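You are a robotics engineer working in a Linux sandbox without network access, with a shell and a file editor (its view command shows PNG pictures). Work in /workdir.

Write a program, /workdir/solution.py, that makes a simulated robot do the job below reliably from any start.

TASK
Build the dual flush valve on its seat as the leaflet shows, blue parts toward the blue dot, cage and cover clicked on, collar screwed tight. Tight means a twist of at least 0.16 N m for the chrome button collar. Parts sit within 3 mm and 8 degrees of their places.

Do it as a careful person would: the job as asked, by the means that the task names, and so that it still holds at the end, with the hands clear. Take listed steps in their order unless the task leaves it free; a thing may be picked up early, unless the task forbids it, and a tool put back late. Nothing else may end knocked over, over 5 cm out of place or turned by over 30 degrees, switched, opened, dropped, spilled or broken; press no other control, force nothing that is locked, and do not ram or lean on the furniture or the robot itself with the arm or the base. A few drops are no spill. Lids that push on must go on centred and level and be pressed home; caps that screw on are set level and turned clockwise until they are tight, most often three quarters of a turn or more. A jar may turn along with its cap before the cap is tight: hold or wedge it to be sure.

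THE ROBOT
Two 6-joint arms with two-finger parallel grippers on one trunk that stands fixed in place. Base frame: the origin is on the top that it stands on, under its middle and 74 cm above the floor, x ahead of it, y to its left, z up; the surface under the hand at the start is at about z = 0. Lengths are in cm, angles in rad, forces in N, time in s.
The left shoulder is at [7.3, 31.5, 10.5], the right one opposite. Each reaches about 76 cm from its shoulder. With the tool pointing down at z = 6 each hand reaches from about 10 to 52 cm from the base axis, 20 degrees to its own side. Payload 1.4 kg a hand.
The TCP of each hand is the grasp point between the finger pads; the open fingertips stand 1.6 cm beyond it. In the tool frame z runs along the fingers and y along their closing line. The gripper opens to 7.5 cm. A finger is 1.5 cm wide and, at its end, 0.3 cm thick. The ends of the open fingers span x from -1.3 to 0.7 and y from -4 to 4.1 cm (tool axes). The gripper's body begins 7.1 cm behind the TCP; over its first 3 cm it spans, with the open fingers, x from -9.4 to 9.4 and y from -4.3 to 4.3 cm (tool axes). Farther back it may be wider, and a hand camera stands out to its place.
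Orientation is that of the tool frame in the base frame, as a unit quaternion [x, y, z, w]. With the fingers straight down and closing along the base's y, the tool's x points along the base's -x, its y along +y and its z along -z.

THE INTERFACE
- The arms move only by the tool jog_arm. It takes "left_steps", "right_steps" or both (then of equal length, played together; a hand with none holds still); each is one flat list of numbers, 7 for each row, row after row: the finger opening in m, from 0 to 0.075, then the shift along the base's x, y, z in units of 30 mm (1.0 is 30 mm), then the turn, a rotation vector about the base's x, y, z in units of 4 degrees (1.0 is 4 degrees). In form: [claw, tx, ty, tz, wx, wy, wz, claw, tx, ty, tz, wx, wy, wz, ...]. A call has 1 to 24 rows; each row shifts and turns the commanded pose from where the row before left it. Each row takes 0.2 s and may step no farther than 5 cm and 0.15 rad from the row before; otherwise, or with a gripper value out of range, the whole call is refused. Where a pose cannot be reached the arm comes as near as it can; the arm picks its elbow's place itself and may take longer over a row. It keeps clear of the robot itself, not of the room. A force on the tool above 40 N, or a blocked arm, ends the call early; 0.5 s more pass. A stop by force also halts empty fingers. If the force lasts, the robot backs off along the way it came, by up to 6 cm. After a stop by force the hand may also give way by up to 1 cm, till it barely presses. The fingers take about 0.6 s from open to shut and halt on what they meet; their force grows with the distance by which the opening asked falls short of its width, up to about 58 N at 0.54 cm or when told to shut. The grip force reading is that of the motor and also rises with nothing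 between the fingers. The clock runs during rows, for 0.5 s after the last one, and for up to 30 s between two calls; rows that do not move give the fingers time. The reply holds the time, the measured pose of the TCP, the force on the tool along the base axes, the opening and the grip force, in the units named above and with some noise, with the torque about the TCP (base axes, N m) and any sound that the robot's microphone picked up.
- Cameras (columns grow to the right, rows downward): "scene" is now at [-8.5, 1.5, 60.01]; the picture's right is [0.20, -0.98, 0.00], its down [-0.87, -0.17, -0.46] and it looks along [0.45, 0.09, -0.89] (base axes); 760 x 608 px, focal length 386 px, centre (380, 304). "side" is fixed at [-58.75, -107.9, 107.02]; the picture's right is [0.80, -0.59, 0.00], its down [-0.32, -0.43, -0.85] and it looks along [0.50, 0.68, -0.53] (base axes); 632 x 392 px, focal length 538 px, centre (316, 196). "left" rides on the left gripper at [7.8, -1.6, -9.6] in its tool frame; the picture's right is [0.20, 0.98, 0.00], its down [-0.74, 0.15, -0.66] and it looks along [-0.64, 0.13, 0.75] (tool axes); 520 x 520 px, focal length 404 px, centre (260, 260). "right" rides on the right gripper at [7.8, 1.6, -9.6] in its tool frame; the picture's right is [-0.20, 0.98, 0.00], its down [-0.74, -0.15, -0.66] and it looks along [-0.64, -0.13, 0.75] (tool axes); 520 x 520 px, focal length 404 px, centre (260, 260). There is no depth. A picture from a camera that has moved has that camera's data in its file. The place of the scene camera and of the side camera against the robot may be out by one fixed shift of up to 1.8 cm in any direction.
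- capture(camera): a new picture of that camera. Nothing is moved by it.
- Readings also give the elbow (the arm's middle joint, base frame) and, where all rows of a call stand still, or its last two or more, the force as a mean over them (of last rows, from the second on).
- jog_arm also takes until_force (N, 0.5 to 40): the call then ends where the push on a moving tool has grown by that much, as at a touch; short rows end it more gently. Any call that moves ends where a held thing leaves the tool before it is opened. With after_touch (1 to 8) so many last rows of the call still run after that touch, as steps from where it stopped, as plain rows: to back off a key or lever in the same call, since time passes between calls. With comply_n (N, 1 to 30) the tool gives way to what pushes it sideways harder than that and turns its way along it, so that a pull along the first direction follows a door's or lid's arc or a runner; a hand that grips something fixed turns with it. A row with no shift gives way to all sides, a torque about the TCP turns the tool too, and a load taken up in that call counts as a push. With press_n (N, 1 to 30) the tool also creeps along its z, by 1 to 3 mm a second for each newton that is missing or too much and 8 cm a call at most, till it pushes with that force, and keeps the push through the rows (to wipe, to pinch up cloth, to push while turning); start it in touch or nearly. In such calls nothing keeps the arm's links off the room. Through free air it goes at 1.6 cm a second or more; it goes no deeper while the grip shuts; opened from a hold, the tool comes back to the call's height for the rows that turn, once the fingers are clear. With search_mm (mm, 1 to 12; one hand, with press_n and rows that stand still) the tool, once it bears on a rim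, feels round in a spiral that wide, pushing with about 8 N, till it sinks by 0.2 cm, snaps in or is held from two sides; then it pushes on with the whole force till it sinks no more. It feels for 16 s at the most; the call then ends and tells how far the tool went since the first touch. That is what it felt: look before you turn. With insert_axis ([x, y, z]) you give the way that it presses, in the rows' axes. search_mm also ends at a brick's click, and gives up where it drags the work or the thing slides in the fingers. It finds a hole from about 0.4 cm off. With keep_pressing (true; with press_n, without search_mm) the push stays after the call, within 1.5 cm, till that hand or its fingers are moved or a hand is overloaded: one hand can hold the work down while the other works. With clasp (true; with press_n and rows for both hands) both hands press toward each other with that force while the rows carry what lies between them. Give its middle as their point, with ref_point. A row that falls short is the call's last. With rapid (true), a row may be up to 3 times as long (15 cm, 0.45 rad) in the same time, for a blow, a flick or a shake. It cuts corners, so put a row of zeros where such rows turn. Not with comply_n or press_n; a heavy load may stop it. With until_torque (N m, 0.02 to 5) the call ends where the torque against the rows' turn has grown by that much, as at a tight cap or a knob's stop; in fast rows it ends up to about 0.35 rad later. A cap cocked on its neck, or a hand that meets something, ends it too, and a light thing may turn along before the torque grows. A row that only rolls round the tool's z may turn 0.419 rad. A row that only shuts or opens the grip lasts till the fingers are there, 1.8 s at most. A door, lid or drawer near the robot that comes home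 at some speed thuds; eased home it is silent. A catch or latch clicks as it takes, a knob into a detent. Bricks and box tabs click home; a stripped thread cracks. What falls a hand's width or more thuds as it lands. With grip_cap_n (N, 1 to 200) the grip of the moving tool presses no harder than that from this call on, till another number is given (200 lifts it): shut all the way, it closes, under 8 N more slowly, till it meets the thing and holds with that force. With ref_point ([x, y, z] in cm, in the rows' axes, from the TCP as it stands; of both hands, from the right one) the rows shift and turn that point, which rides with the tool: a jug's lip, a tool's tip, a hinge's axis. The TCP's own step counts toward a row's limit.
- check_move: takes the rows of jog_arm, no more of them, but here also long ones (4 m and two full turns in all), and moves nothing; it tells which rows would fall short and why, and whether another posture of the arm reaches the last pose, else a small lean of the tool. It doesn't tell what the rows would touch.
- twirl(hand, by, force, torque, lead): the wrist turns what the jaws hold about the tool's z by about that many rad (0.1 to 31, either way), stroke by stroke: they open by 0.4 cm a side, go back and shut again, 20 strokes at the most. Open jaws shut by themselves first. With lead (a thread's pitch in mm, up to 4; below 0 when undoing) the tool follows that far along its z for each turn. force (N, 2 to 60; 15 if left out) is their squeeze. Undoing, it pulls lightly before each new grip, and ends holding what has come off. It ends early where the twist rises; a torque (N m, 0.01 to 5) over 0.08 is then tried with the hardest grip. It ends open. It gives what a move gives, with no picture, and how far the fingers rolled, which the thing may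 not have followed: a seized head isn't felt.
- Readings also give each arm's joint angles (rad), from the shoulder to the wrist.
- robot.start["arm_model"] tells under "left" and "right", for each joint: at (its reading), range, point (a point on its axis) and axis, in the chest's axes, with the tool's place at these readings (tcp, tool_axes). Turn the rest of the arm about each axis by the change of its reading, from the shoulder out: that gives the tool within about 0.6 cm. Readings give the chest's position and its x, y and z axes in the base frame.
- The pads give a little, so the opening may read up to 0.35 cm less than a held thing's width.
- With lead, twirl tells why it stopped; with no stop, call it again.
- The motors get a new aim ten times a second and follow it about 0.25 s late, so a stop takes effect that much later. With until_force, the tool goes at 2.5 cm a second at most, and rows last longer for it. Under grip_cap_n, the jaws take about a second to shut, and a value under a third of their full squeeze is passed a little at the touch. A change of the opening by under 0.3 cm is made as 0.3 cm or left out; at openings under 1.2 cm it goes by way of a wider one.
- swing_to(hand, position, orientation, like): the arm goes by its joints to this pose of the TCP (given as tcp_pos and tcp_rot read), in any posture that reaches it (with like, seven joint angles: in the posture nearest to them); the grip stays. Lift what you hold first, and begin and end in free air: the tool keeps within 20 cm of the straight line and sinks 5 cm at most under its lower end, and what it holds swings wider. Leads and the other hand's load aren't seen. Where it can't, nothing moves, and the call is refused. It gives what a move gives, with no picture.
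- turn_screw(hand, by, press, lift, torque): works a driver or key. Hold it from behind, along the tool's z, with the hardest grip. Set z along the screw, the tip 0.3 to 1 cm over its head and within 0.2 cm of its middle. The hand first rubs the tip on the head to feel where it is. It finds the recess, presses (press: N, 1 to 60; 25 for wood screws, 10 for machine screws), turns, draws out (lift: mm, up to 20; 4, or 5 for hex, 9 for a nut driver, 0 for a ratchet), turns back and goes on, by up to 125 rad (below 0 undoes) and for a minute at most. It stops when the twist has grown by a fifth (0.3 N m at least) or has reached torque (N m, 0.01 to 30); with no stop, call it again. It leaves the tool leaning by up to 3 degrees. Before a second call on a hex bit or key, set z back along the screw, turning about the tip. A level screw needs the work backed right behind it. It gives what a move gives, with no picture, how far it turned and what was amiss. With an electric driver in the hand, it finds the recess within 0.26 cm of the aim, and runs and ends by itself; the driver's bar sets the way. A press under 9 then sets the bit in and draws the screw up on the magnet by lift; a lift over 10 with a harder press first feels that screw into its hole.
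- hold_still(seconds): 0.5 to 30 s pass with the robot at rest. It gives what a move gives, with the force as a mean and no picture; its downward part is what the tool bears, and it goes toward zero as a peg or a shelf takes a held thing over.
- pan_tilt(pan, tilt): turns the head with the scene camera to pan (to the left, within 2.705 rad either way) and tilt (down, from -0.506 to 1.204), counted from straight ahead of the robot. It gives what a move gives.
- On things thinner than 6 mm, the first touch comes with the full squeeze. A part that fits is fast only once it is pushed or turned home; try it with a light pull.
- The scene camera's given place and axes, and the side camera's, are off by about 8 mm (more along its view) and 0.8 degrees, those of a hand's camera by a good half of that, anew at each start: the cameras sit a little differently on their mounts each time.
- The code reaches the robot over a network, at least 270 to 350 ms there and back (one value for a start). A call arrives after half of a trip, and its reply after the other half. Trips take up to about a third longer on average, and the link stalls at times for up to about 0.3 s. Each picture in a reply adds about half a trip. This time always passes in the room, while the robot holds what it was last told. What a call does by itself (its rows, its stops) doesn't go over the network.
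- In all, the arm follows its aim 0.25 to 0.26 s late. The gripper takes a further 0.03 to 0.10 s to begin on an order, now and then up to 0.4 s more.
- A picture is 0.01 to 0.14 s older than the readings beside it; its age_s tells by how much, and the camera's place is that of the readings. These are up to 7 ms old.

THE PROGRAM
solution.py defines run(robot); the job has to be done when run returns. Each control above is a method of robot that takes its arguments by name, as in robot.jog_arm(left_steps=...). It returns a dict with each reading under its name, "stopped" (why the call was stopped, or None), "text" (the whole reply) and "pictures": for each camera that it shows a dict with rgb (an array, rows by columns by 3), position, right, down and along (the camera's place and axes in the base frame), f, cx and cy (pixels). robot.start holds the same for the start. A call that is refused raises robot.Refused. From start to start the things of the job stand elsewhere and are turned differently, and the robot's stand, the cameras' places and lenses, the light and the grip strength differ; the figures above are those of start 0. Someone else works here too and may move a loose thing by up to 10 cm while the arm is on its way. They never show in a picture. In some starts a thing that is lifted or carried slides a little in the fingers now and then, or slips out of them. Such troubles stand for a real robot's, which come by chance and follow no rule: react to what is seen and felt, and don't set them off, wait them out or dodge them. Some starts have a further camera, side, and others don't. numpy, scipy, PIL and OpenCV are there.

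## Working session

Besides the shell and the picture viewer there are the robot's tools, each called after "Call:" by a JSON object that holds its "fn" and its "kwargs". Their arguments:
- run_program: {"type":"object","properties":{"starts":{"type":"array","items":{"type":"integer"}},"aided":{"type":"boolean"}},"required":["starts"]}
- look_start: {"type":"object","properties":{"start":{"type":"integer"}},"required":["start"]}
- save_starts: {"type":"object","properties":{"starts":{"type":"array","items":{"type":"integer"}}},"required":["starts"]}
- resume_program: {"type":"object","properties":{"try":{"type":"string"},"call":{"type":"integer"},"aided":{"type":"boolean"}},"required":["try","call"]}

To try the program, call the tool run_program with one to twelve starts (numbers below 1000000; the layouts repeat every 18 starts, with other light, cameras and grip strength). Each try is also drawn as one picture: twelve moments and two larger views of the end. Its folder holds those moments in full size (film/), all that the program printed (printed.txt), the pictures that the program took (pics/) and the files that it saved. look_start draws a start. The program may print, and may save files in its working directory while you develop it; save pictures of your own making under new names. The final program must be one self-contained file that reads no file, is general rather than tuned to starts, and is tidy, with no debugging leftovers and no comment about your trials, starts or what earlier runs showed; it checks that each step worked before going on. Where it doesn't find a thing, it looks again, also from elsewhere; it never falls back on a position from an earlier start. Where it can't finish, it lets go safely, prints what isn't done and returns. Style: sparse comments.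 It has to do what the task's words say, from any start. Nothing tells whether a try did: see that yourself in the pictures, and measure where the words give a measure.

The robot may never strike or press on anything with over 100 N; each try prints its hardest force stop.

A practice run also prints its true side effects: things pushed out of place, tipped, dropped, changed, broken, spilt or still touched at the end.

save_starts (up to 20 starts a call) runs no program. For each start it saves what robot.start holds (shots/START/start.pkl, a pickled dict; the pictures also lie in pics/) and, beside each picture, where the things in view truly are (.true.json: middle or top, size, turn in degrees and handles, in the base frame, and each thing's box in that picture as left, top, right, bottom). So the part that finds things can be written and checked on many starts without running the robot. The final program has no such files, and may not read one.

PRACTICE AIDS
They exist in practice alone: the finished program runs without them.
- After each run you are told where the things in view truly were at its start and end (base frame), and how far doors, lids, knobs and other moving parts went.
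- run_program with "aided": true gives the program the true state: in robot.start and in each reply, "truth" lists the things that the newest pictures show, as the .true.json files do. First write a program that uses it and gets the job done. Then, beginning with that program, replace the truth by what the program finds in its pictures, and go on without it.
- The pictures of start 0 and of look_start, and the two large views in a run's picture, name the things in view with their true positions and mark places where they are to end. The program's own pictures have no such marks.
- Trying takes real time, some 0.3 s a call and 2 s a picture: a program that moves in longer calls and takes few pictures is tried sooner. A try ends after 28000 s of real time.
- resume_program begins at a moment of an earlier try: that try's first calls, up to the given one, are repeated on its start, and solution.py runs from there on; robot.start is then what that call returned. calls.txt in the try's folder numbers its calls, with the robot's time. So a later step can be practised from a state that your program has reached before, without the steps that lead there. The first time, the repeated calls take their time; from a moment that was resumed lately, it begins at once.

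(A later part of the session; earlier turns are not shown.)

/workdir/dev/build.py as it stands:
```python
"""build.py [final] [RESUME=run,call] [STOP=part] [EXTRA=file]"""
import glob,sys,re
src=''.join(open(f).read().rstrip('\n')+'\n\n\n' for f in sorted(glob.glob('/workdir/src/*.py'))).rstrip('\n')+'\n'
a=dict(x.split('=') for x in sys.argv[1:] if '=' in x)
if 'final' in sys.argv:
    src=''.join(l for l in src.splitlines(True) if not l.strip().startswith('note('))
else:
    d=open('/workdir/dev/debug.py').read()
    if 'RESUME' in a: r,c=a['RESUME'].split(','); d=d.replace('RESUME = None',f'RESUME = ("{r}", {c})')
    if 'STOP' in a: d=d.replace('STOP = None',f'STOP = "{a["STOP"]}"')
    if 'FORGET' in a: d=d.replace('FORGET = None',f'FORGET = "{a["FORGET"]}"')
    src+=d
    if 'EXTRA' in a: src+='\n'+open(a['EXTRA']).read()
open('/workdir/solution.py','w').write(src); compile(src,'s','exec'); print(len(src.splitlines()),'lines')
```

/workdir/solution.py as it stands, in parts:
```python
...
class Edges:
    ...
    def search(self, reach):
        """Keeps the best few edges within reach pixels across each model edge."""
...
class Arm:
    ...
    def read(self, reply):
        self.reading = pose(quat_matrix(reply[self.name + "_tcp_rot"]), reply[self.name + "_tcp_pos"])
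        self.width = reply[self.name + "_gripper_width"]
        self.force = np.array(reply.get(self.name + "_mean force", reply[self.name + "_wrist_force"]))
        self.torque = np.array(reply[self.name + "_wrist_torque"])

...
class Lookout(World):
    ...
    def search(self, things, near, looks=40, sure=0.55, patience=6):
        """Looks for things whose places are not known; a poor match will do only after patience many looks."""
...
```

```bash
cd /workdir; cat src/h_world.py; cat src/e_kin.py
```

```text
# ---------------------------------------------------------------- keeping clear

POST = np.vstack([beads((0, 0, -1), (0, 0, 3), 5.5, 2), beads((0, 0, 7), (-14, 0, 45), 3.0, 10),
                  beads((-14, 0, 50), (-9, 0, 59), 7.0, 2)])
POSTURES = np.array([(0.0, 1.2, 1.4), (-0.25, 1.5, 1.2), (-0.9, 2.1, 1.0)])


def base_balls(side):
    return np.vstack([beads((6, -30 * side, 1), (6, -30 * side, 9), 4.6, 3),
                      beads((6, -37 * side, -3), (6, -23 * side, -3), 4.6, 6)])


def guard_balls(side):
    """The room around an arm's foot that the robot keeps its hands out of."""
    return np.vstack([beads((6, -30 * side, 1), (6, -30 * side, 10.3), 6.9, 4),
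                      beads((6, -37.7 * side, 3), (6, -22.3 * side, 3), 4.7, 7)])


def ball_gaps(balls, others):
    """The least distance from each set of balls (... x n x 4) to the others."""
    a, b = balls[..., :3], others[:, :3]
    d = np.sqrt(np.maximum((a * a).sum(-1)[..., None] + (b * b).sum(-1) - 2 * a @ b.T, 0))
    return (d - balls[..., 3:] - others[:, 3]).min((-1, -2))


def robot_balls(arm, q, width=None):
    """Balls that fill the arm, the gripper's body and, more roughly, the fingers."""
    width = arm.width if width is None else width
    fingers = [beads((x, s * (width / 2 + 0.5), z), (-1, s * (width / 2 + 0.8), -4), 1.1, 4)
               for s in (-1, 1) for x, z in ((0, 0.8), (-5, -4))]
    hand = carry_balls(forward(arm.side, q), np.vstack([palm_balls(arm.side, width)] + fingers))
    return np.concatenate([arm_balls(arm.side, q), hand], -2)


class World:
    """The arms and the things on the table, and the room between them."""

    def __init__(self, robot, things):
        self.robot, self.things = Listener(robot), things
        self.arms = [Arm(self.robot, name) for name in SIDE]

    def other(self, arm):
        return self.arms[arm is self.arms[0]]

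    def standing(self, *but):
        held = [arm.held for arm in self.arms]
        return [t for t in self.things if t.T is not None and t not in but and t not in held]

    def gaps(self, balls, but=()):
        """The least distance from each set of balls to the table and to the things on it."""
        flat = balls.reshape(-1, 4)
        d = flat[:, 2] - flat[:, 3]
        for thing in self.standing(*but):
            reach = thing.shape.radius + thing.doubt + 2.5 + flat[:, 3]
            k = np.flatnonzero(((flat[:, :3] - thing.middle()) ** 2).sum(1) < reach ** 2)
            if len(k):
                local = move(inv(thing.T), flat[k, :3])
                d[k] = np.minimum(d[k], thing.shape.distance(local) - flat[k, 3] - thing.doubt)
        return d.reshape(balls.shape[:-1]).min(-1)

    def room(self, arm, q, width, but=(), other=False):
        """How much room the arm has at joint angles q (n x 6); its bulky parts count as larger than they are."""
        bulk = robot_balls(arm, q, width)
        fine = np.concatenate([bulk[:, 2:-16] + [0, 0, 0, 0.4], carry_balls(forward(arm.side, q), finger_balls(width))], 1)
        room = self.gaps(fine, but)
        room = np.minimum(room, ball_gaps(bulk, np.vstack([POST, guard_balls(-arm.side)])) - 1.0)
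        room = np.minimum(room, ball_gaps(bulk[:, 14:], guard_balls(arm.side)))
        upper = bulk[:, None, :7, :3] - bulk[:, 19:, None, :3]
        room = np.minimum(room, (np.linalg.norm(upper, axis=-1) - bulk[:, 19:, None, 3]).min((1, 2)) - 5.0)
        if other:
            other = self.other(arm)
            room = np.minimum(room, ball_gaps(bulk, robot_balls(other, other.q)) - 3.0)
        return room

    def back_off(self, arm, least=0.0):
        """Raises the empty hand till its fingers have room, however they open or shut."""
        heights = least + np.arange(0, 9, 0.4)
        fingers = np.vstack([finger_balls(width) for width in np.linspace(0, 7.5, 9)])
        height = heights[np.minimum(self.gaps(carry_balls(shift(z=heights) @ arm.aimed, fingers)), 1.2).argmax()]
        if height > 0:
            arm.rise(height)

    def route(self, arm, goal, detours=150, high=9.0):
        """Corners of a way in joint angles to goal that keeps clear, and high between its ends, or None."""
        start, load = arm.target, None
        width = arm.width if arm.held else arm.opening
        if arm.held:
            points = arm.held.shape.points
            points = move(arm.grip, points[::len(points) // 50 + 1])
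            load = np.c_[points, np.full(len(points), 0.2)]

        def survey(q):
            T = forward(arm.side, q)
            room = np.minimum(self.room(arm, q, width, other=True), 30 * margin(q))
            if load is not None:
                balls = carry_balls(T, load)
                room = np.minimum(room, np.minimum(self.gaps(balls), ball_gaps(balls, POST)))
            return T[:, :3, 3], room

        ends, end_room = survey(np.array([start, goal]))
        known = {}

        def clear(a, b):
            key = a.tobytes() + b.tobytes()
            if key not in known:
                at, room = survey(np.linspace(a, b, int(np.abs(b - a).max() / 0.05) + 3))
                away = at[:, None] - ends
                need = np.minimum((end_room - 0.15 + 0.2 * np.linalg.norm(away, axis=2)).min(1), 1.5)
                floor = (ends[:, 2] - 1 + 0.4 * np.maximum(np.linalg.norm(away[..., :2], axis=2) - 4, 0)).min(1)
                known[key] = (room >= need).all() and (at[:, 2] >= np.minimum(floor, high + 1.6)).all()
            return known[key]

        def lifted(q):
            return [q] + [q + share * np.r_[0, posture - q[1:4], 0, 0] for posture in POSTURES for share in (0.3, 0.6, 1)]

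        def length(way):
            return sum(np.abs(b - a).max() + 0.3 * norm(b - a) + 0.3 for a, b in zip(way, way[1:]))

        ways = [[start] + [q for q in (a, b) if q is not start and q is not goal] + [goal]
                for a in lifted(start) for b in lifted(goal)]
        random = np.random.default_rng(0)
        for _ in range(detours):
            middle = start + random.random() * (goal - start) + random.normal(0, 0.35, 6) - [0, 0.3, 0.1, 0.1, 0, 0]
            if margin(middle) > 0.1:
                ways += [[start, middle, goal], [start, lifted(start)[1], middle, lifted(goal)[1], goal]]
        for way in sorted(ways, key=length):
            if all(clear(a, b) for a, b in zip(way, way[1:])):
                return way[1:]
        return self.route(arm, goal, detours, 0.0) if high and detours else None

    def go(self, arm, goal, meet=False):
        """Takes the arm to the joint angles goal; the other one gets out of its way if need be, unless they are to meet."""
        way = None
        if self.room(arm, goal[None], arm.opening, other=True)[0] > min(1.5, self.room(arm, goal[None], arm.opening)[0]) - 1e-6:
            way = self.route(arm, goal, 0)
        if way is None:
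            if not meet:
                self.park(self.other(arm))
            way = self.route(arm, goal)
        if way is None:
            raise Trouble(f"no clear way for the {arm.name} arm")
        arm.swing(way)

    def park(self, arm, heading=100):
        goal = np.r_[-heading * DEG, POSTURES[0], PI / 2, 0]
        if np.abs(goal - arm.target).max() > 0.05:
            way = self.route(arm, goal)
            if way is None:
                raise Trouble(f"no clear way to park the {arm.name} arm")
            arm.swing(way)
# ---------------------------------------------------------------- kinematics

SIDE = {"left": -1, "right": 1}
LOW = np.array([-2.58, -1.536, 0.5, -1.536, 0.035, -2.06])
HIGH = np.array([3.02, 2.06, 3.054, 1.536, 3.107, 2.06])
DOWN = np.diag([-1.0, 1.0, -1.0])
UPPER_ARM, FOREARM, WRIST, HAND = 26.4, np.array([24.5, 0, 6.0]), 7.4, np.array([4.4, 0, 16.63])


def chain(side, q):
    """The tool pose, and a point on each joint's axis with its direction, for joint angles q (... x 6)."""
    q = np.moveaxis(np.asarray(q, float), -1, 0)
    A = rz(side * q[0])
    foot = np.array([6, -30 * side, 10.5]) + 0 * A[..., 0]
    shoulder = foot + 2 * A[..., 0]
    elbow = shoulder + UPPER_ARM * (A @ ry(q[1]))[..., 2]
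    wrist = elbow + A @ ry(q[1] + q[2] - PI / 2) @ FOREARM
    B = A @ ry(q[1] + q[2] + q[3] - PI)
    knuckle = wrist - WRIST * B[..., 2]
    C = B @ rx(-side * (q[4] - PI / 2))
    R = C @ rz(-side * q[5]) @ DOWN
    points = np.stack([foot, shoulder, elbow, wrist, knuckle, knuckle], -2)
    axes = np.stack([side * A[..., 2], A[..., 1], A[..., 1], A[..., 1], -side * B[..., 0], -side * C[..., 2]], -2)
    return pose(R, knuckle + R @ HAND), points, axes


def forward(side, q):
    return chain(side, q)[0]


def jacobian(side, q, point):
    _, points, axes = chain(side, q)
    return np.c_[np.cross(axes, point - points), axes].T


def inverse(side, T):
    """Joint angles for tool poses T; they lie outside the joints' ranges where T is out of reach."""
    R = T[..., :3, :3]
    w = T[..., :3, 3] - R @ HAND - [6, -30 * side, 10.5]
    heading = np.arctan2(w[..., 1], w[..., 0])
    M = rz(-heading) @ R @ DOWN
    pitch = np.arctan2(M[..., 0, 2], M[..., 2, 2])
    r, z = np.hypot(w[..., 0], w[..., 1]) - 2 + WRIST * np.sin(pitch), w[..., 2] + WRIST * np.cos(pitch)
    fore = norm(FOREARM)
    c = (r * r + z * z - UPPER_ARM ** 2 - fore ** 2) / (2 * UPPER_ARM * fore)
    bend = np.arccos(np.clip(c, -1, 1))
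    q2 = np.arctan2(r, z) - np.arctan2(fore * np.sin(bend), UPPER_ARM + fore * np.cos(bend))
    q3 = bend + np.arctan2(FOREARM[2], FOREARM[0])
    q5 = PI / 2 + side * np.arcsin(np.clip(M[..., 1, 2], -1, 1))
    q6 = -side * np.arctan2(M[..., 1, 0], M[..., 1, 1])
    return np.stack([side * heading, q2, q3, pitch + PI - q2 - q3, q5, q6], -1)


def nearest(side, T):
    """Joint angles that bring the tool to the place of T, turned from T only as far as the joints' ends demand."""
    q, low, high = inverse(side, T), LOW + 0.06, HIGH - 0.06
    if ((q > low) & (q < high)).all():
        return q
    start = q.clip(low + 1e-3, high - 1e-3)
    return least_squares(lambda x: gap(T, forward(side, x)) / spread(1, 20), start, bounds=(low, high)).x


def margin(q):
    """How far the joints are from their ends, and the wrist from standing over the arm's foot."""
    fore = q[..., 1] + q[..., 2] - PI / 2
    out = 2 + UPPER_ARM * np.sin(q[..., 1]) + FOREARM[0] * np.cos(fore) + FOREARM[2] * np.sin(fore) + WRIST * np.cos(fore + q[..., 3])
    return np.minimum(np.minimum(q - LOW, HIGH - q).min(-1), (out - 4) / 20)


def tool_pose(point, heading, tilt):
    """The tool at point with level jaws, its fingers leaning by tilt from straight down toward heading."""
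    return pose(rz(heading) @ ry(-np.asarray(tilt)) @ DOWN, point)


def beads(a, b, radius, n):
    """Balls (x, y, z, radius) in a row from a to b."""
    at = np.linspace(0, 1, n)[:, None]
    centres = np.asarray(a, float)[..., None, :] * (1 - at) + np.asarray(b, float)[..., None, :] * at
    return np.concatenate([centres, np.full(centres.shape[:-1] + (1,), radius)], -1)


def carry_balls(T, balls):
    centres = move(T, balls[:, :3])
    return np.concatenate([centres, np.broadcast_to(balls[:, 3:], centres.shape[:-1] + (1,))], -1)


def arm_balls(side, q):
    """Balls that fill the arm from the shoulder to the gripper's motor."""
    T, points, axes = chain(side, q)
    _, shoulder, elbow, wrist, knuckle, _ = np.moveaxis(points, -2, 0)
    across = axes[..., 1, :]
    along = unit(wrist - elbow)
    crook = elbow + 5.5 * np.cross(along, across) + 1.5 * along
    outward = -side * axes[..., 4, :]
    return np.concatenate([beads(shoulder, elbow, np.linspace([4.5], [6.0], 7), 7), beads(crook, wrist, 4.3, 7),
                           beads(wrist + 4 * outward, knuckle + 6 * outward, 3.8, 2),
                           beads(knuckle, knuckle + 6 * T[..., :3, 2], 3.5, 3)], -2)


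def palm_balls(side, width):
    """Balls that fill the gripper's body and camera, in tool axes."""
    rails = [beads((x, -3.2, -8.3), (x, 3.2, -8.3), 1.6, 4) for x in (-8.3, -5.7, -3.1, -0.5)]
    sleds = [beads((-9.2, s * (width / 2 + 1.3), -6.3), (-0.4, s * (width / 2 + 1.3), -6.3), 1.4, 5) for s in (-1, 1)]
    stalk = [beads((0.5, 0.5 * side, -11), (5, 1.2 * side, -10.5), 1.0, 3), [(8.4, 1.7 * side, -10.3, 2.2)]]
    return np.vstack(rails + sleds + stalk + [[(-8.8, 0, -11.5, 2.6)]])


def finger_balls(width):
    """Balls that fill both fingers, in tool axes."""
    rows = []
    for z, far, back in ((1.57, -0.45, 0.3), (1.05, -1.05, 0.41), (0.4, -1.55, 0.52), (-0.3, -2.25, 0.64), (-1.1, -3.0, 0.8),
                         (-2.1, -3.9, 1.2), (-3.3, -4.95, 1.7), (-4.6, -7.6, 2.25)):
        r = back / 2
        n = int((0.72 - far - back) / (0.35 + r)) + 2
        rows += [beads((0.72 - r, s * (width / 2 + r), z), (far + r, s * (width / 2 + r), z), r, n) for s in (-1, 1)]
    return np.vstack(rows)
```

```bash
cd /workdir; cp -r src src_067; python3 dev/build.py final; python3 -m pyflakes solution.py 2>&1 | head; cat > dev/lint.py <<'E'
import ast,sys,re,collections
src=open('/workdir/solution.py').read(); t=ast.parse(src)
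loads=collections.Counter()
for n in ast.walk(t):
    if isinstance(n,ast.Name) and isinstance(n.ctx,ast.Load): loads[n.id]+=1
    if isinstance(n,ast.Attribute) and isinstance(n.ctx,ast.Load): loads[n.attr]+=1
    if isinstance(n,ast.Constant) and isinstance(n.value,str): loads[n.value]+=1
for n in ast.walk(t):
    if isinstance(n,(ast.FunctionDef,ast.ClassDef)) and not loads[n.name] and not n.name.startswith('__') and n.name!='run': print('unused def',n.name)
    if isinstance(n,ast.Attribute) and isinstance(n.ctx,ast.Store) and not loads[n.attr]: print('unused attr',n.attr,n.lineno)
    if isinstance(n,ast.alias) and not loads[(n.asname or n.name)]: print('unused import',n.name)
    if isinstance(n,ast.FunctionDef):
        st={x.id for x in ast.walk(n) if isinstance(x,ast.Name) and isinstance(x.ctx,ast.Store)}|{a.arg for a in n.args.args}
        ld={x.id for x in ast.walk(n) if isinstance(x,ast.Name) and isinstance(x.ctx,ast.Load)}
        for v in st-ld-{'_','self'}: print('unused var',n.name,v)
for n in t.body:
    if isinstance(n,ast.Assign):
        for x in ast.walk(n.targets[0]):
            if isinstance(x,ast.Name) and not loads[x.id]: print('unused const',x.id)
L=src.split('\n'); print('long lines',collections.Counter(min(len(l)//5*5,150) for l in L if len(l)>120))
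print([l.strip() for l in L if '#' in l and not l.startswith('# ---')])
print([l.strip() for l in L if re.search(r'\b(open|note|print|pickle|time)\(',l)])
E
python3 dev/lint.py
```

```text
2606 lines
python3.13: No module named pyflakes
unused def lean_of
unused def jacobian
unused var blobs count
unused var colour_support normal
unused var sight_held edges
unused var insert attempt
unused var put_away spins
long lines Counter({120: 26, 125: 25, 130: 14, 135: 2, 145: 1})
['# log(R/G), log(G/B) and log brightness of each material in a picture balanced on the table', 'GUIDED = 1.2  # this far into its fit, a part finds its way by itself', "# The joints' friction, as half their dead band in rad, and their stiffness in N m / rad.", '# It has only rolled, which the jaws need not follow.', "# A lone button leans over its twin's place, so the twin comes in aslant and nudges it upright.", '# A finger now bears on the twin, and would twist it in opening.']
['print(f"While freeing the {arm.name} hand: {mishap}")', 'print(f"Trying again: {mishap}")', 'print("The valve is built" + (", but a catch may be open." if job.robot.clicks < job.catches() else "."))', 'print(f"Stopped: {trouble}. Not fitted: {\', \'.join(p.name for p in job.parts if not p.fitted) or \'nothing\'}.")', 'print(f"Stopped: {trouble}.")']
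```

```bash
cd /workdir; cat src/b_shape.py src/d_fit.py
```

```text
# ---------------------------------------------------------------- solid models

TABLE, WOOD, WHITE, GREY, BLACK, RED, GREEN, BLUE, CHROME, STEEL, FINGER = range(11)
# log(R/G), log(G/B) and log brightness of each material in a picture balanced on the table
TINT = np.array([[0.35, 0.28, 0.0], [0.29, 0.45, 0.3], [0.1, 0.1, 0.68], [0.09, 0.09, 0.25], [0.12, 0.1, -0.7],
                 [1.02, 0.28, -0.3], [-0.46, 0.9, -0.05], [-0.38, -0.5, -0.15], [0.2, 0.18, 0.0], [0.12, 0.1, 0.1],
                 [0.13, 0.12, -0.6]])


class Shape:
    """A solid made of turned profiles and convex blocks; it can be hit by rays and lists its edges."""

    def __init__(self):
        self.cones, self.flats, self.blocks, self.rings, self.lines = [], [], [], [], []

    def turned(self, material, profile, at=(0.0, 0.0)):
        """profile: (radius, height) corners, with the solid on the left going along it."""
        for (r0, z0), (r1, z1) in zip(profile, profile[1:]):
            (self.flats if z0 == z1 else self.cones).append([*at, r0, z0, r1, z1, material])
        self.rings += [[*at, r, z] for r, z in dict.fromkeys(profile) if r > 0]
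        return self

    def disc(self, material, at, r, z):
        return self.turned(material, [(r, z + 0.004), (0, z + 0.004)], at)

    def block(self, material, bottom, top):
        """A convex block between two matching polygons."""
        bottom, top = np.array(bottom, float), np.array(top, float)
        planes = ConvexHull(np.vstack([bottom, top])).equations
        self.blocks.append((planes[np.unique(planes.round(5) + 0.0, axis=0, return_index=True)[1]], material))
        for ends in ((bottom, np.roll(bottom, 1, 0)), (top, np.roll(top, 1, 0)), (bottom, top)):
            self.lines += list(zip(*ends))
        return self

    def prism(self, material, outline, z0, z1):
        return self.block(material, [(*p, z0) for p in outline], [(*p, z1) for p in outline])

    def box(self, material, x0, x1, y0, y1, z0, z1):
        return self.prism(material, [(x0, y0), (x1, y0), (x1, y1), (x0, y1)], z0, z1)

    def done(self, step=0.3):
        self.step = step
        self.cones, self.flats = (np.array(a, float).reshape(-1, 7) for a in (self.cones, self.flats))
        points, tangents = [], []
        for x, y, r, z in self.rings:
            n = int(np.clip(2 * PI * round(r, 1) / step, 12, 72))
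            a = (np.arange(n) + 0.5) * 2 * PI / n
            points.append(np.c_[x + r * np.cos(a), y + r * np.sin(a), np.full(n, z)])
            tangents.append(np.c_[-np.sin(a), np.cos(a), np.zeros(n)] * 2 * PI * r / n)
        for a, b in self.lines:
            n = max(1, int(round(norm(b - a), 1) / step + 0.37))
            points.append(a + np.outer((np.arange(n) + 0.5) / n, b - a))
            tangents.append(np.tile((b - a) / n, (n, 1)))
        self.points, self.tangents = np.vstack(points), np.vstack(tangents)
        low, high = self.points.min(0), self.points.max(0)
        self.middle = (low + high) / 2
        self.radius = np.linalg.norm(self.points - self.middle, axis=1).max() + 0.2
        counts = [max(1, int(round(abs(c[5] - c[3]), 1) / step + 0.37)) for c in self.cones]
        self.wall = np.repeat(np.arange(len(counts)), counts).astype(int)
        self.wall_at = np.concatenate([(np.arange(n) + 0.5) / n for n in counts] + [[]])
        self.wall_step = 1 / np.repeat(counts, counts).astype(float)
        if self.blocks:
            most = max(len(p) for p, _ in self.blocks)
            self.planes = np.array([p[np.arange(most) % len(p)] for p, _ in self.blocks])
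            self.block_material = np.array([m for _, m in self.blocks])
        return self

    def edges(self, eye):
        """Points on the creases and on the outlines seen from eye, with their spacing along the edge."""
        x, y, r0, z0, r1, z1, _ = self.cones[self.wall].T
        ex, ey = eye[0] - x, eye[1] - y
        c = (r0 + (r1 - r0) / (z1 - z0) * (eye[2] - z0)) / (np.hypot(ex, ey) + 1e-9)
        r, z = r0 + (r1 - r0) * self.wall_at, z0 + (z1 - z0) * self.wall_at
        points, tangents = [self.points], [self.tangents]
        for side in (-1, 1):
            a = np.arctan2(ey, ex) + side * np.arccos(np.clip(c, -1, 1))
            points.append(np.c_[x + r * np.cos(a), y + r * np.sin(a), z])
            along = np.c_[(r1 - r0) * np.cos(a), (r1 - r0) * np.sin(a), z1 - z0]
            tangents.append(along * (self.wall_step * (np.abs(c) < 1))[:, None])
        return np.vstack(points), np.vstack(tangents)

    def distance(self, P):
        """About how far points P lie outside the solid, taking its bores as filled."""
        d = np.full(len(P), np.inf)
        for x, y, r0, z0, r1, z1, _ in self.cones[self.cones[:, 5] > self.cones[:, 3]]:
            out, over = np.hypot(P[:, 0] - x, P[:, 1] - y) - max(r0, r1), np.abs(P[:, 2] - (z0 + z1) / 2) - (z1 - z0) / 2
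            d = np.minimum(d, np.where((out > 0) & (over > 0), np.hypot(out, over), np.maximum(out, over)))
        for planes, _ in self.blocks:
            d = np.minimum(d, (P @ planes[:, :3].T + planes[:, 3]).max(1))
        return d

    def hit(self, eye, rays):
        """Distance, material and normal where each unit ray first meets the solid."""
        rows = np.arange(len(rays))
        dist, material, normal = np.full(len(rays), np.inf), np.zeros(len(rays), int), np.zeros((len(rays), 3))
        dx, dy, dz = rays.T[:, :, None]

        def keep(t, materials, normal_at):
            k = t.argmin(1)
            m = t[rows, k] < dist
            dist[m], material[m] = t[rows, k][m], materials[k[m]]
            normal[m] = normal_at(m, k[m], eye + rays[m] * dist[m, None])

        with np.errstate(all="ignore"):
            if len(self.cones):
                x, y, r0, z0, r1, z1, m = self.cones.T
                slope, ox, oy = (r1 - r0) / (z1 - z0), eye[0] - x, eye[1] - y
                rho = r0 + slope * (eye[2] - z0)
                a = dx * dx + dy * dy - (slope * dz) ** 2
                b = ox * dx + oy * dy - slope * rho * dz
                t = (-b - np.sign(z1 - z0) * np.sqrt(b * b - a * (ox * ox + oy * oy - rho * rho))) / a
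                s = (eye[2] - z0 + t * dz) / (z1 - z0)
                keep(np.where((s >= 0) & (s <= 1) & (t > 0), t, np.inf), m,
                     lambda _, k, p: unit(np.c_[unit(p[:, :2] - self.cones[k, :2]), -slope[k]])
                     * np.sign(z1 - z0)[k, None])
            if len(self.flats):
                x, y, r0, z, r1, _, m = self.flats.T
                t = (z - eye[2]) / dz
                rr = (eye[0] - x + t * dx) ** 2 + (eye[1] - y + t * dy) ** 2
                keep(np.where(((rr - r0 * r0) * (rr - r1 * r1) <= 0) & (t > 0), t, np.inf), m,
                     lambda _, k, p: np.outer(np.sign(r0 - r1)[k], UP))
            if self.blocks:
                facing = (rays @ self.planes[..., :3].reshape(-1, 3).T).reshape(len(rays), *self.planes.shape[:2])
                t = -(self.planes[..., :3] @ eye + self.planes[..., 3]) / facing
                entry = np.where(facing < 0, t, -np.inf)
                near, far = entry.max(2), np.where(facing >= 0, t, np.inf).min(2)
                keep(np.where((near < far) & (near > 0), near, np.inf), self.block_material,
                     lambda m, k, p: self.planes[k, entry[rows[m], k].argmax(1), :3])
        return dist, material, normal


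class Body:
    """A shape at a pose in the base frame."""

    def __init__(self, shape, T):
        self.shape, self.T = shape, T

    def middle(self):
        return move(self.T, self.shape.middle)


def cast(bodies, eye, rays):
    """Distance, material, normal and body index where rays first meet the bodies or else the table."""
    dist, material = np.full(len(rays), 1e3), np.full(len(rays), TABLE)
    normal, owner = np.tile(UP, (len(rays), 1)), np.full(len(rays), -1)
    for i, body in enumerate(bodies):
        to = body.middle() - eye
        ahead = rays @ to
        k = np.flatnonzero((to @ to - ahead ** 2 < body.shape.radius ** 2) & (ahead > -body.shape.radius))
        for part in np.array_split(k, len(k) // 4000 + 1) if len(k) else ():
            R = body.T[:3, :3]
            t, m, n = body.shape.hit((eye - body.T[:3, 3]) @ R, rays[part] @ R)
            closer = t < dist[part]
            j = part[closer]
            dist[j], material[j], normal[j], owner[j] = t[closer], m[closer], n[closer] @ R.T, i
    return dist, material, normal, owner


# ---------------------------------------------------------------- fitting models to pictures

def tint(rgb):
    x = np.log(np.maximum(rgb, 0) + 8.0)
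    return np.stack([x[..., 0] - x[..., 1], x[..., 1] - x[..., 2], x.mean(-1)], -1)


class View:
    """A picture with its camera's pose T, which a fit may refine."""

    def __init__(self, picture, T=None, bias=None):
        self.rgb = np.ascontiguousarray(picture["rgb"])
        self.f, self.centre = picture["f"], np.array([picture["cx"], picture["cy"]]) - 0.5
        u, _, v = np.linalg.svd(np.array([picture["right"], picture["down"], picture["along"]], float).T)
        self.T = pose(u @ v, picture["position"]) if T is None else T
        self.size = np.array(self.rgb.shape[1::-1])
        self.smooth = cv2.GaussianBlur(self.rgb.astype(np.float32), (0, 0), 0.6)
        self.screens, self.balls, self.arm = [], np.zeros((0, 4)), None
        self.bias = self.balance(bias)

    def balance(self, earlier):
        """How the picture's tints differ from TINT, judged by the table; earlier is the same for another picture of its camera."""
        px = np.stack(np.meshgrid(*(np.arange(0, n, 6) for n in self.size)), -1).reshape(-1, 2)
        c, ground = tint(self.sample(px)) - TINT[TABLE], self.ground(px)[:, :2]
        if earlier is None:
            brown = (np.abs(ground - (25, -3)) < (25, 37)).all(1) & (np.abs(c[:, :2]) < 0.3).all(1)
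            earlier = np.percentile(c[brown], 60, axis=0) if brown.any() else np.array([0, 0, 4.5])
        table = (np.abs(ground - (30, 0)) < (50, 110)).all(1) & (np.abs(c - earlier) < (0.12, 0.12, 0.9)).all(1)
        return np.median(c[table], 0) if table.sum() > 200 else earlier

    def project(self, P):
        c = (np.asarray(P, float) - self.T[:3, 3]) @ self.T[:3, :3]
        return self.centre + self.f * c[..., :2] / np.maximum(c[..., 2:], 0.5)

    def rays(self, px):
        d = (np.asarray(px, float) - self.centre) / self.f
        return unit(np.concatenate([d, np.ones(d.shape[:-1] + (1,))], -1)) @ self.T[:3, :3].T

    def ground(self, px, z=0.0):
        d = self.rays(px)
        return self.T[:3, 3] + d * ((z - self.T[2, 3]) / np.minimum(d[..., 2:], -1e-3))

    def inside(self, px, border=2):
        return ((px > border) & (px < self.size - 1 - border)).all(-1)

    def sample(self, px):
        px = np.asarray(px, np.float32)
        flat = px.reshape(len(px), -1, 2)
        return cv2.remap(self.smooth, flat, None, cv2.INTER_LINEAR, borderMode=cv2.BORDER_REPLICATE).reshape(
            px.shape[:-1] + (3,))

    def hidden(self, P):
        """Which points lie behind the robot's links."""
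        eye = self.T[:3, 3]
        rays, to = unit(P - eye), self.balls[:, :3] - eye
        ahead = rays @ to.T
        near = (to ** 2).sum(1) - ahead ** 2 < self.balls[:, 3] ** 2
        return (near & (ahead > 0) & (ahead < np.linalg.norm(P - eye, axis=1)[:, None])).any(1)

    def scenery(self, bodies):
        return list(bodies) + [Body(shape, self.T @ T) for shape, T in self.screens]


class Edges:
    """The visible edges of one body in one view, and the picture's edges that may match them."""

    def __init__(self, view, body, bodies):
        self.view, self.body = view, body
        eye = view.T[:3, 3]
        local, along = body.shape.edges(move(inv(body.T), eye))
        P = move(body.T, local)
        px = view.project(P)
        step = (view.project(P + 0.01 * along @ body.T[:3, :3].T) - px) * 100
        length = np.linalg.norm(step, axis=1)
        k = np.flatnonzero(view.inside(px, 3) & (length > 0.25) & ((P - eye) @ view.T[:3, 2] > 2))
        k = k[~view.hidden(P[k])]
        scenery = view.scenery(bodies)
        depth = np.linalg.norm(P[k] - eye, axis=1)
        seen = cast(scenery, eye, unit(P[k] - eye))[0] > depth - 0.05
        k, depth = k[seen], depth[seen]
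        across = unit(step[k])[:, ::-1] * [1, -1]
        reach = np.minimum(0.5, 0.03 * view.f / depth)[:, None]
        (da, ma, na, _), (db, mb, nb, _) = (cast(scenery, eye, view.rays(px[k] + s * reach * across)) for s in (-1, 1))
        apart = np.abs(da - db) > 0.5
        real = ((ma != mb) | apart | ((na * nb).sum(1) < 0.85)) & (np.minimum(da, db) > depth - 0.6)
        self.index, self.local, self.px, self.across = k[real], local[k[real]], px[k[real]], across[real]
        self.sides = np.c_[ma, mb][real]
        self.front = (db < da)[real].astype(int)
        self.apart = apart[real]
        self.rise = (nb[:, 2] - na[:, 2])[real]
        plain = (ma == mb)[real]
        self.weight = np.minimum(length[self.index] / 4, 1.5) * np.where(plain, 0.35, 1.0)

    def strength(self, colours, spread):
        """How well colour profiles across the edges (last but one axis) look like these edges at each step."""
        d = np.diff(colours, axis=-2)
        light = d.mean(-1)
        size = np.sqrt(light ** 2 + ((d - light[..., None]) ** 2).sum(-1))
        c = tint(colours) - self.view.bias
        n = colours.shape[-2]
        at = np.arange(n - 1)
        a, b = c[:, np.maximum(at - spread + 1, 0)], c[:, np.minimum(at + spread, n - 1)]
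        want_a, want_b = TINT[self.sides[:, 0]][:, None], TINT[self.sides[:, 1]][:, None]
        scale = np.array([1, 1, 0.3])
        want, got = (want_b - want_a) * scale, (b - a) * scale
        share = (want * got).sum(-1) / ((want ** 2).sum(-1) + 1e-6)
        plain = (self.sides[:, 0] == self.sides[:, 1])[:, None]
        shiny = (self.sides == CHROME).any(1)[:, None]
        shade = np.where((self.rise[:, None] * light < 0) & (np.abs(self.rise) > 0.45)[:, None], 0.35, 1.0)
        fit = np.where(shiny, 0.8, np.where(plain, shade, np.clip(share / 0.4, 0.06, 1)))
        off = [np.linalg.norm((x - w)[..., :2], axis=-1) / (0.22 + 0.5 * np.linalg.norm(w[..., :2], axis=-1))
               for x, w in ((a, want_a), (b, want_b))]
        own = np.where(plain, np.maximum(*off), np.where(self.front[:, None] == 0, *off))
        fit = fit * np.where(shiny, 1.0, 1 / (1 + own ** 4))
        contrast = (np.abs(got[..., 2]) / 0.3 + np.linalg.norm(got[..., :2], axis=-1))
        contrast = np.minimum(contrast, size * 2 * spread / (colours[:, 1:].mean(-1) + 8) * 2)
        return size, fit * contrast ** 2 / (contrast ** 2 + 0.15 ** 2)

    def search(self, reach):
        """Keeps the best few edges within reach pixels across each model edge."""
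        s = np.arange(-reach - 1.5, reach + 1.6, 0.5)
        line = self.px[:, None] + s[None, :, None] * self.across[:, None]
        side = self.across[:, None, ::-1] * [1, -1]
        colours = sum(self.view.sample(line + t * side) for t in (-1.2, 0, 1.2)) / 3
        size, score = self.strength(colours, 3)
        size = cv2.GaussianBlur(size, (3, 1), 0)
        low, mid, high = size[:, :-2], size[:, 1:-1], size[:, 2:]
        score = np.where((mid > low) & (mid >= high), score[:, 1:-1], 0)
        where = (s[1:-2] + 0.25) + 0.25 * (low - high) / np.minimum(low - 2 * mid + high, -1e-6)
        best = np.argsort(-score * np.exp(-(where / (2 * reach)) ** 2), 1)[:, :4]
        self.score = np.take_along_axis(score, best, 1)
        self.offset = np.where(self.score > 0, np.take_along_axis(where, best, 1), 99.0)

    def misses(self):
        px = self.view.project(move(self.body.T, self.local))
        return self.offset - ((px - self.px) * self.across).sum(1)[:, None]

    def matched(self, blur):
        """Offset of each point to its likeliest edge, and the weight of that match."""
        miss = self.misses()
        w = self.score * np.exp(-0.5 * (miss / blur) ** 2)
        total = w.sum(1)
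        return (w * miss).sum(1) / (total + 1e-9), self.weight * total / (total + 0.15)

    def slopes(self):
        """How the points move across their edges with a nudge of the body and of the camera."""
        view = self.view
        P = move(self.body.T, self.local)
        c = (P - view.T[:3, 3]) @ view.T[:3, :3]
        g = np.c_[self.across, -(self.across * c[:, :2]).sum(1) / c[:, 2]] * (view.f / c[:, 2:]) @ view.T[:3, :3].T
        return np.c_[g, np.cross(P - self.body.T[:3, 3], g)], -np.c_[g, np.cross(P - view.T[:3, 3], g)]

    def support(self, blur=1.0):
        """The share of the model's edges that the picture bears out, and how much edge there is."""
        if len(self.local) <= 3:
            return 0.0, 0.0
        best = (self.score * np.exp(-0.5 * (self.misses() / blur) ** 2)).max(1)
        return float(best @ self.weight / self.weight.sum()), float(self.weight.sum())

    def best_shift(self, reach, step=1.0, most=160):
        """The shift of the whole outline in the picture, within reach pixels, that fits best."""
        k = np.argsort(-self.weight * (1 + 0.8 * np.sin(np.arange(len(self.weight)) * 2.4)))[:most]
        few = object.__new__(Edges)
        few.view = self.view
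        for name in ("px", "across", "sides", "front", "rise", "weight"):
            setattr(few, name, getattr(self, name)[k])
        g = np.arange(-reach, reach + 0.1, step)
        shifts = np.stack(np.meshgrid(g, g), -1).reshape(-1, 2)
        shifts = shifts[np.linalg.norm(shifts, axis=1) <= reach]
        side = few.across[:, ::-1] * [1, -1]
        lanes = np.arange(-reach, reach + 2.9, 3.0)
        s = np.arange(-reach - 3, reach + 3.1, 1.0)
        maps = []
        for lane in lanes:
            line = (few.px + lane * side)[:, None] + s[None, :, None] * few.across[:, None]
            maps.append(few.strength(self.view.sample(line), 2)[1])
        maps = np.stack(maps, 1).astype(np.float32)
        maps = cv2.GaussianBlur(maps.reshape(-1, len(s) - 1), (0, 0), sigmaX=max(1.0, reach / 14), sigmaY=0.01)
        maps = maps.reshape(len(k), len(lanes), -1)
        i = np.rint((side @ shifts.T + reach) / 3).astype(int)
        j = np.rint(few.across @ shifts.T + reach + 2.5).astype(int)
        total = few.weight @ maps[np.arange(len(k))[:, None], i, j] / few.weight.sum()
        best = np.argmax(total * (1 - 0.15 * (shifts ** 2).sum(1) / reach ** 2))
        return shifts[best], float(total[best])


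class Tie:
    """A belief that thing.T @ handle lies at expected in the frame of base (or the base frame), within spread."""

    def __init__(self, thing, spread, base=None, handle=None, expected=None):
        self.thing, self.base, self.spread = thing, base, np.asarray(spread, float)
        self.handle = np.eye(4) if handle is None else handle
        self.expected = self.now() if expected is None else expected

    def now(self):
        T = self.thing.T @ self.handle
        return T if self.base is None else inv(self.base.T) @ T

    def linear(self):
        """The scaled error along the expected frame's axes, and its slopes for both ends."""
        want = self.expected if self.base is None else self.base.T @ self.expected
        got = self.thing.T @ self.handle
        axes = np.kron(np.eye(2), want[:3, :3].T) / self.spread[:, None]
        slopes = {}
        for end, sign in ((self.thing, 1), (self.base, -1)):
            if end is not None:
                J = np.eye(6)
                J[:3, 3:] = np.cross(np.eye(3), got[:3, 3] - end.T[:3, 3]).T
                slopes[id(end)] = sign * axes @ J
        return axes @ gap(want, got), slopes


def spread(length, angle):
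    return np.r_[np.broadcast_to(length, 3), np.broadcast_to(angle, 3) * DEG]


def fit(pairs, bodies, free, ties, reaches=(8, 4, 2.5), noise=1.0):
    """Moves the free views and bodies till the edges of each (view, body) pair match the pictures."""
    slot = {id(thing): slice(6 * i, 6 * i + 6) for i, thing in enumerate(free)}
    for reach in reaches:
        found = [Edges(view, body, bodies) for view, body in pairs]
        used = [e for e in found if len(e.local) > 3]
        for e in used:
            e.search(reach)
        for blur in np.maximum(reach * np.array([0.6, 0.45, 0.33, 0.25, 0.25]), 0.7):
            H, g = np.eye(6 * len(free)) * 1e-4, np.zeros(6 * len(free))
            terms = []
            for e in used:
                miss, w = e.matched(blur)
                w = np.sqrt(w) / (noise * max(1.0, blur))
                terms.append((-miss * w, {id(end): J * w[:, None] for end, J in zip((e.body, e.view), e.slopes())}))
            for error, slopes in terms + [tie.linear() for tie in ties]:
                ends = [(slot[key], J) for key, J in slopes.items() if key in slot]
                for a, Ja in ends:
                    g[a] += Ja.T @ error
                    for b, Jb in ends:
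                        H[a, b] += Ja.T @ Jb
            step = -np.linalg.solve(H, g)
            for thing in free:
                thing.T = nudge(thing.T, step[slot[id(thing)]])
    return found, np.linalg.inv(H)
```

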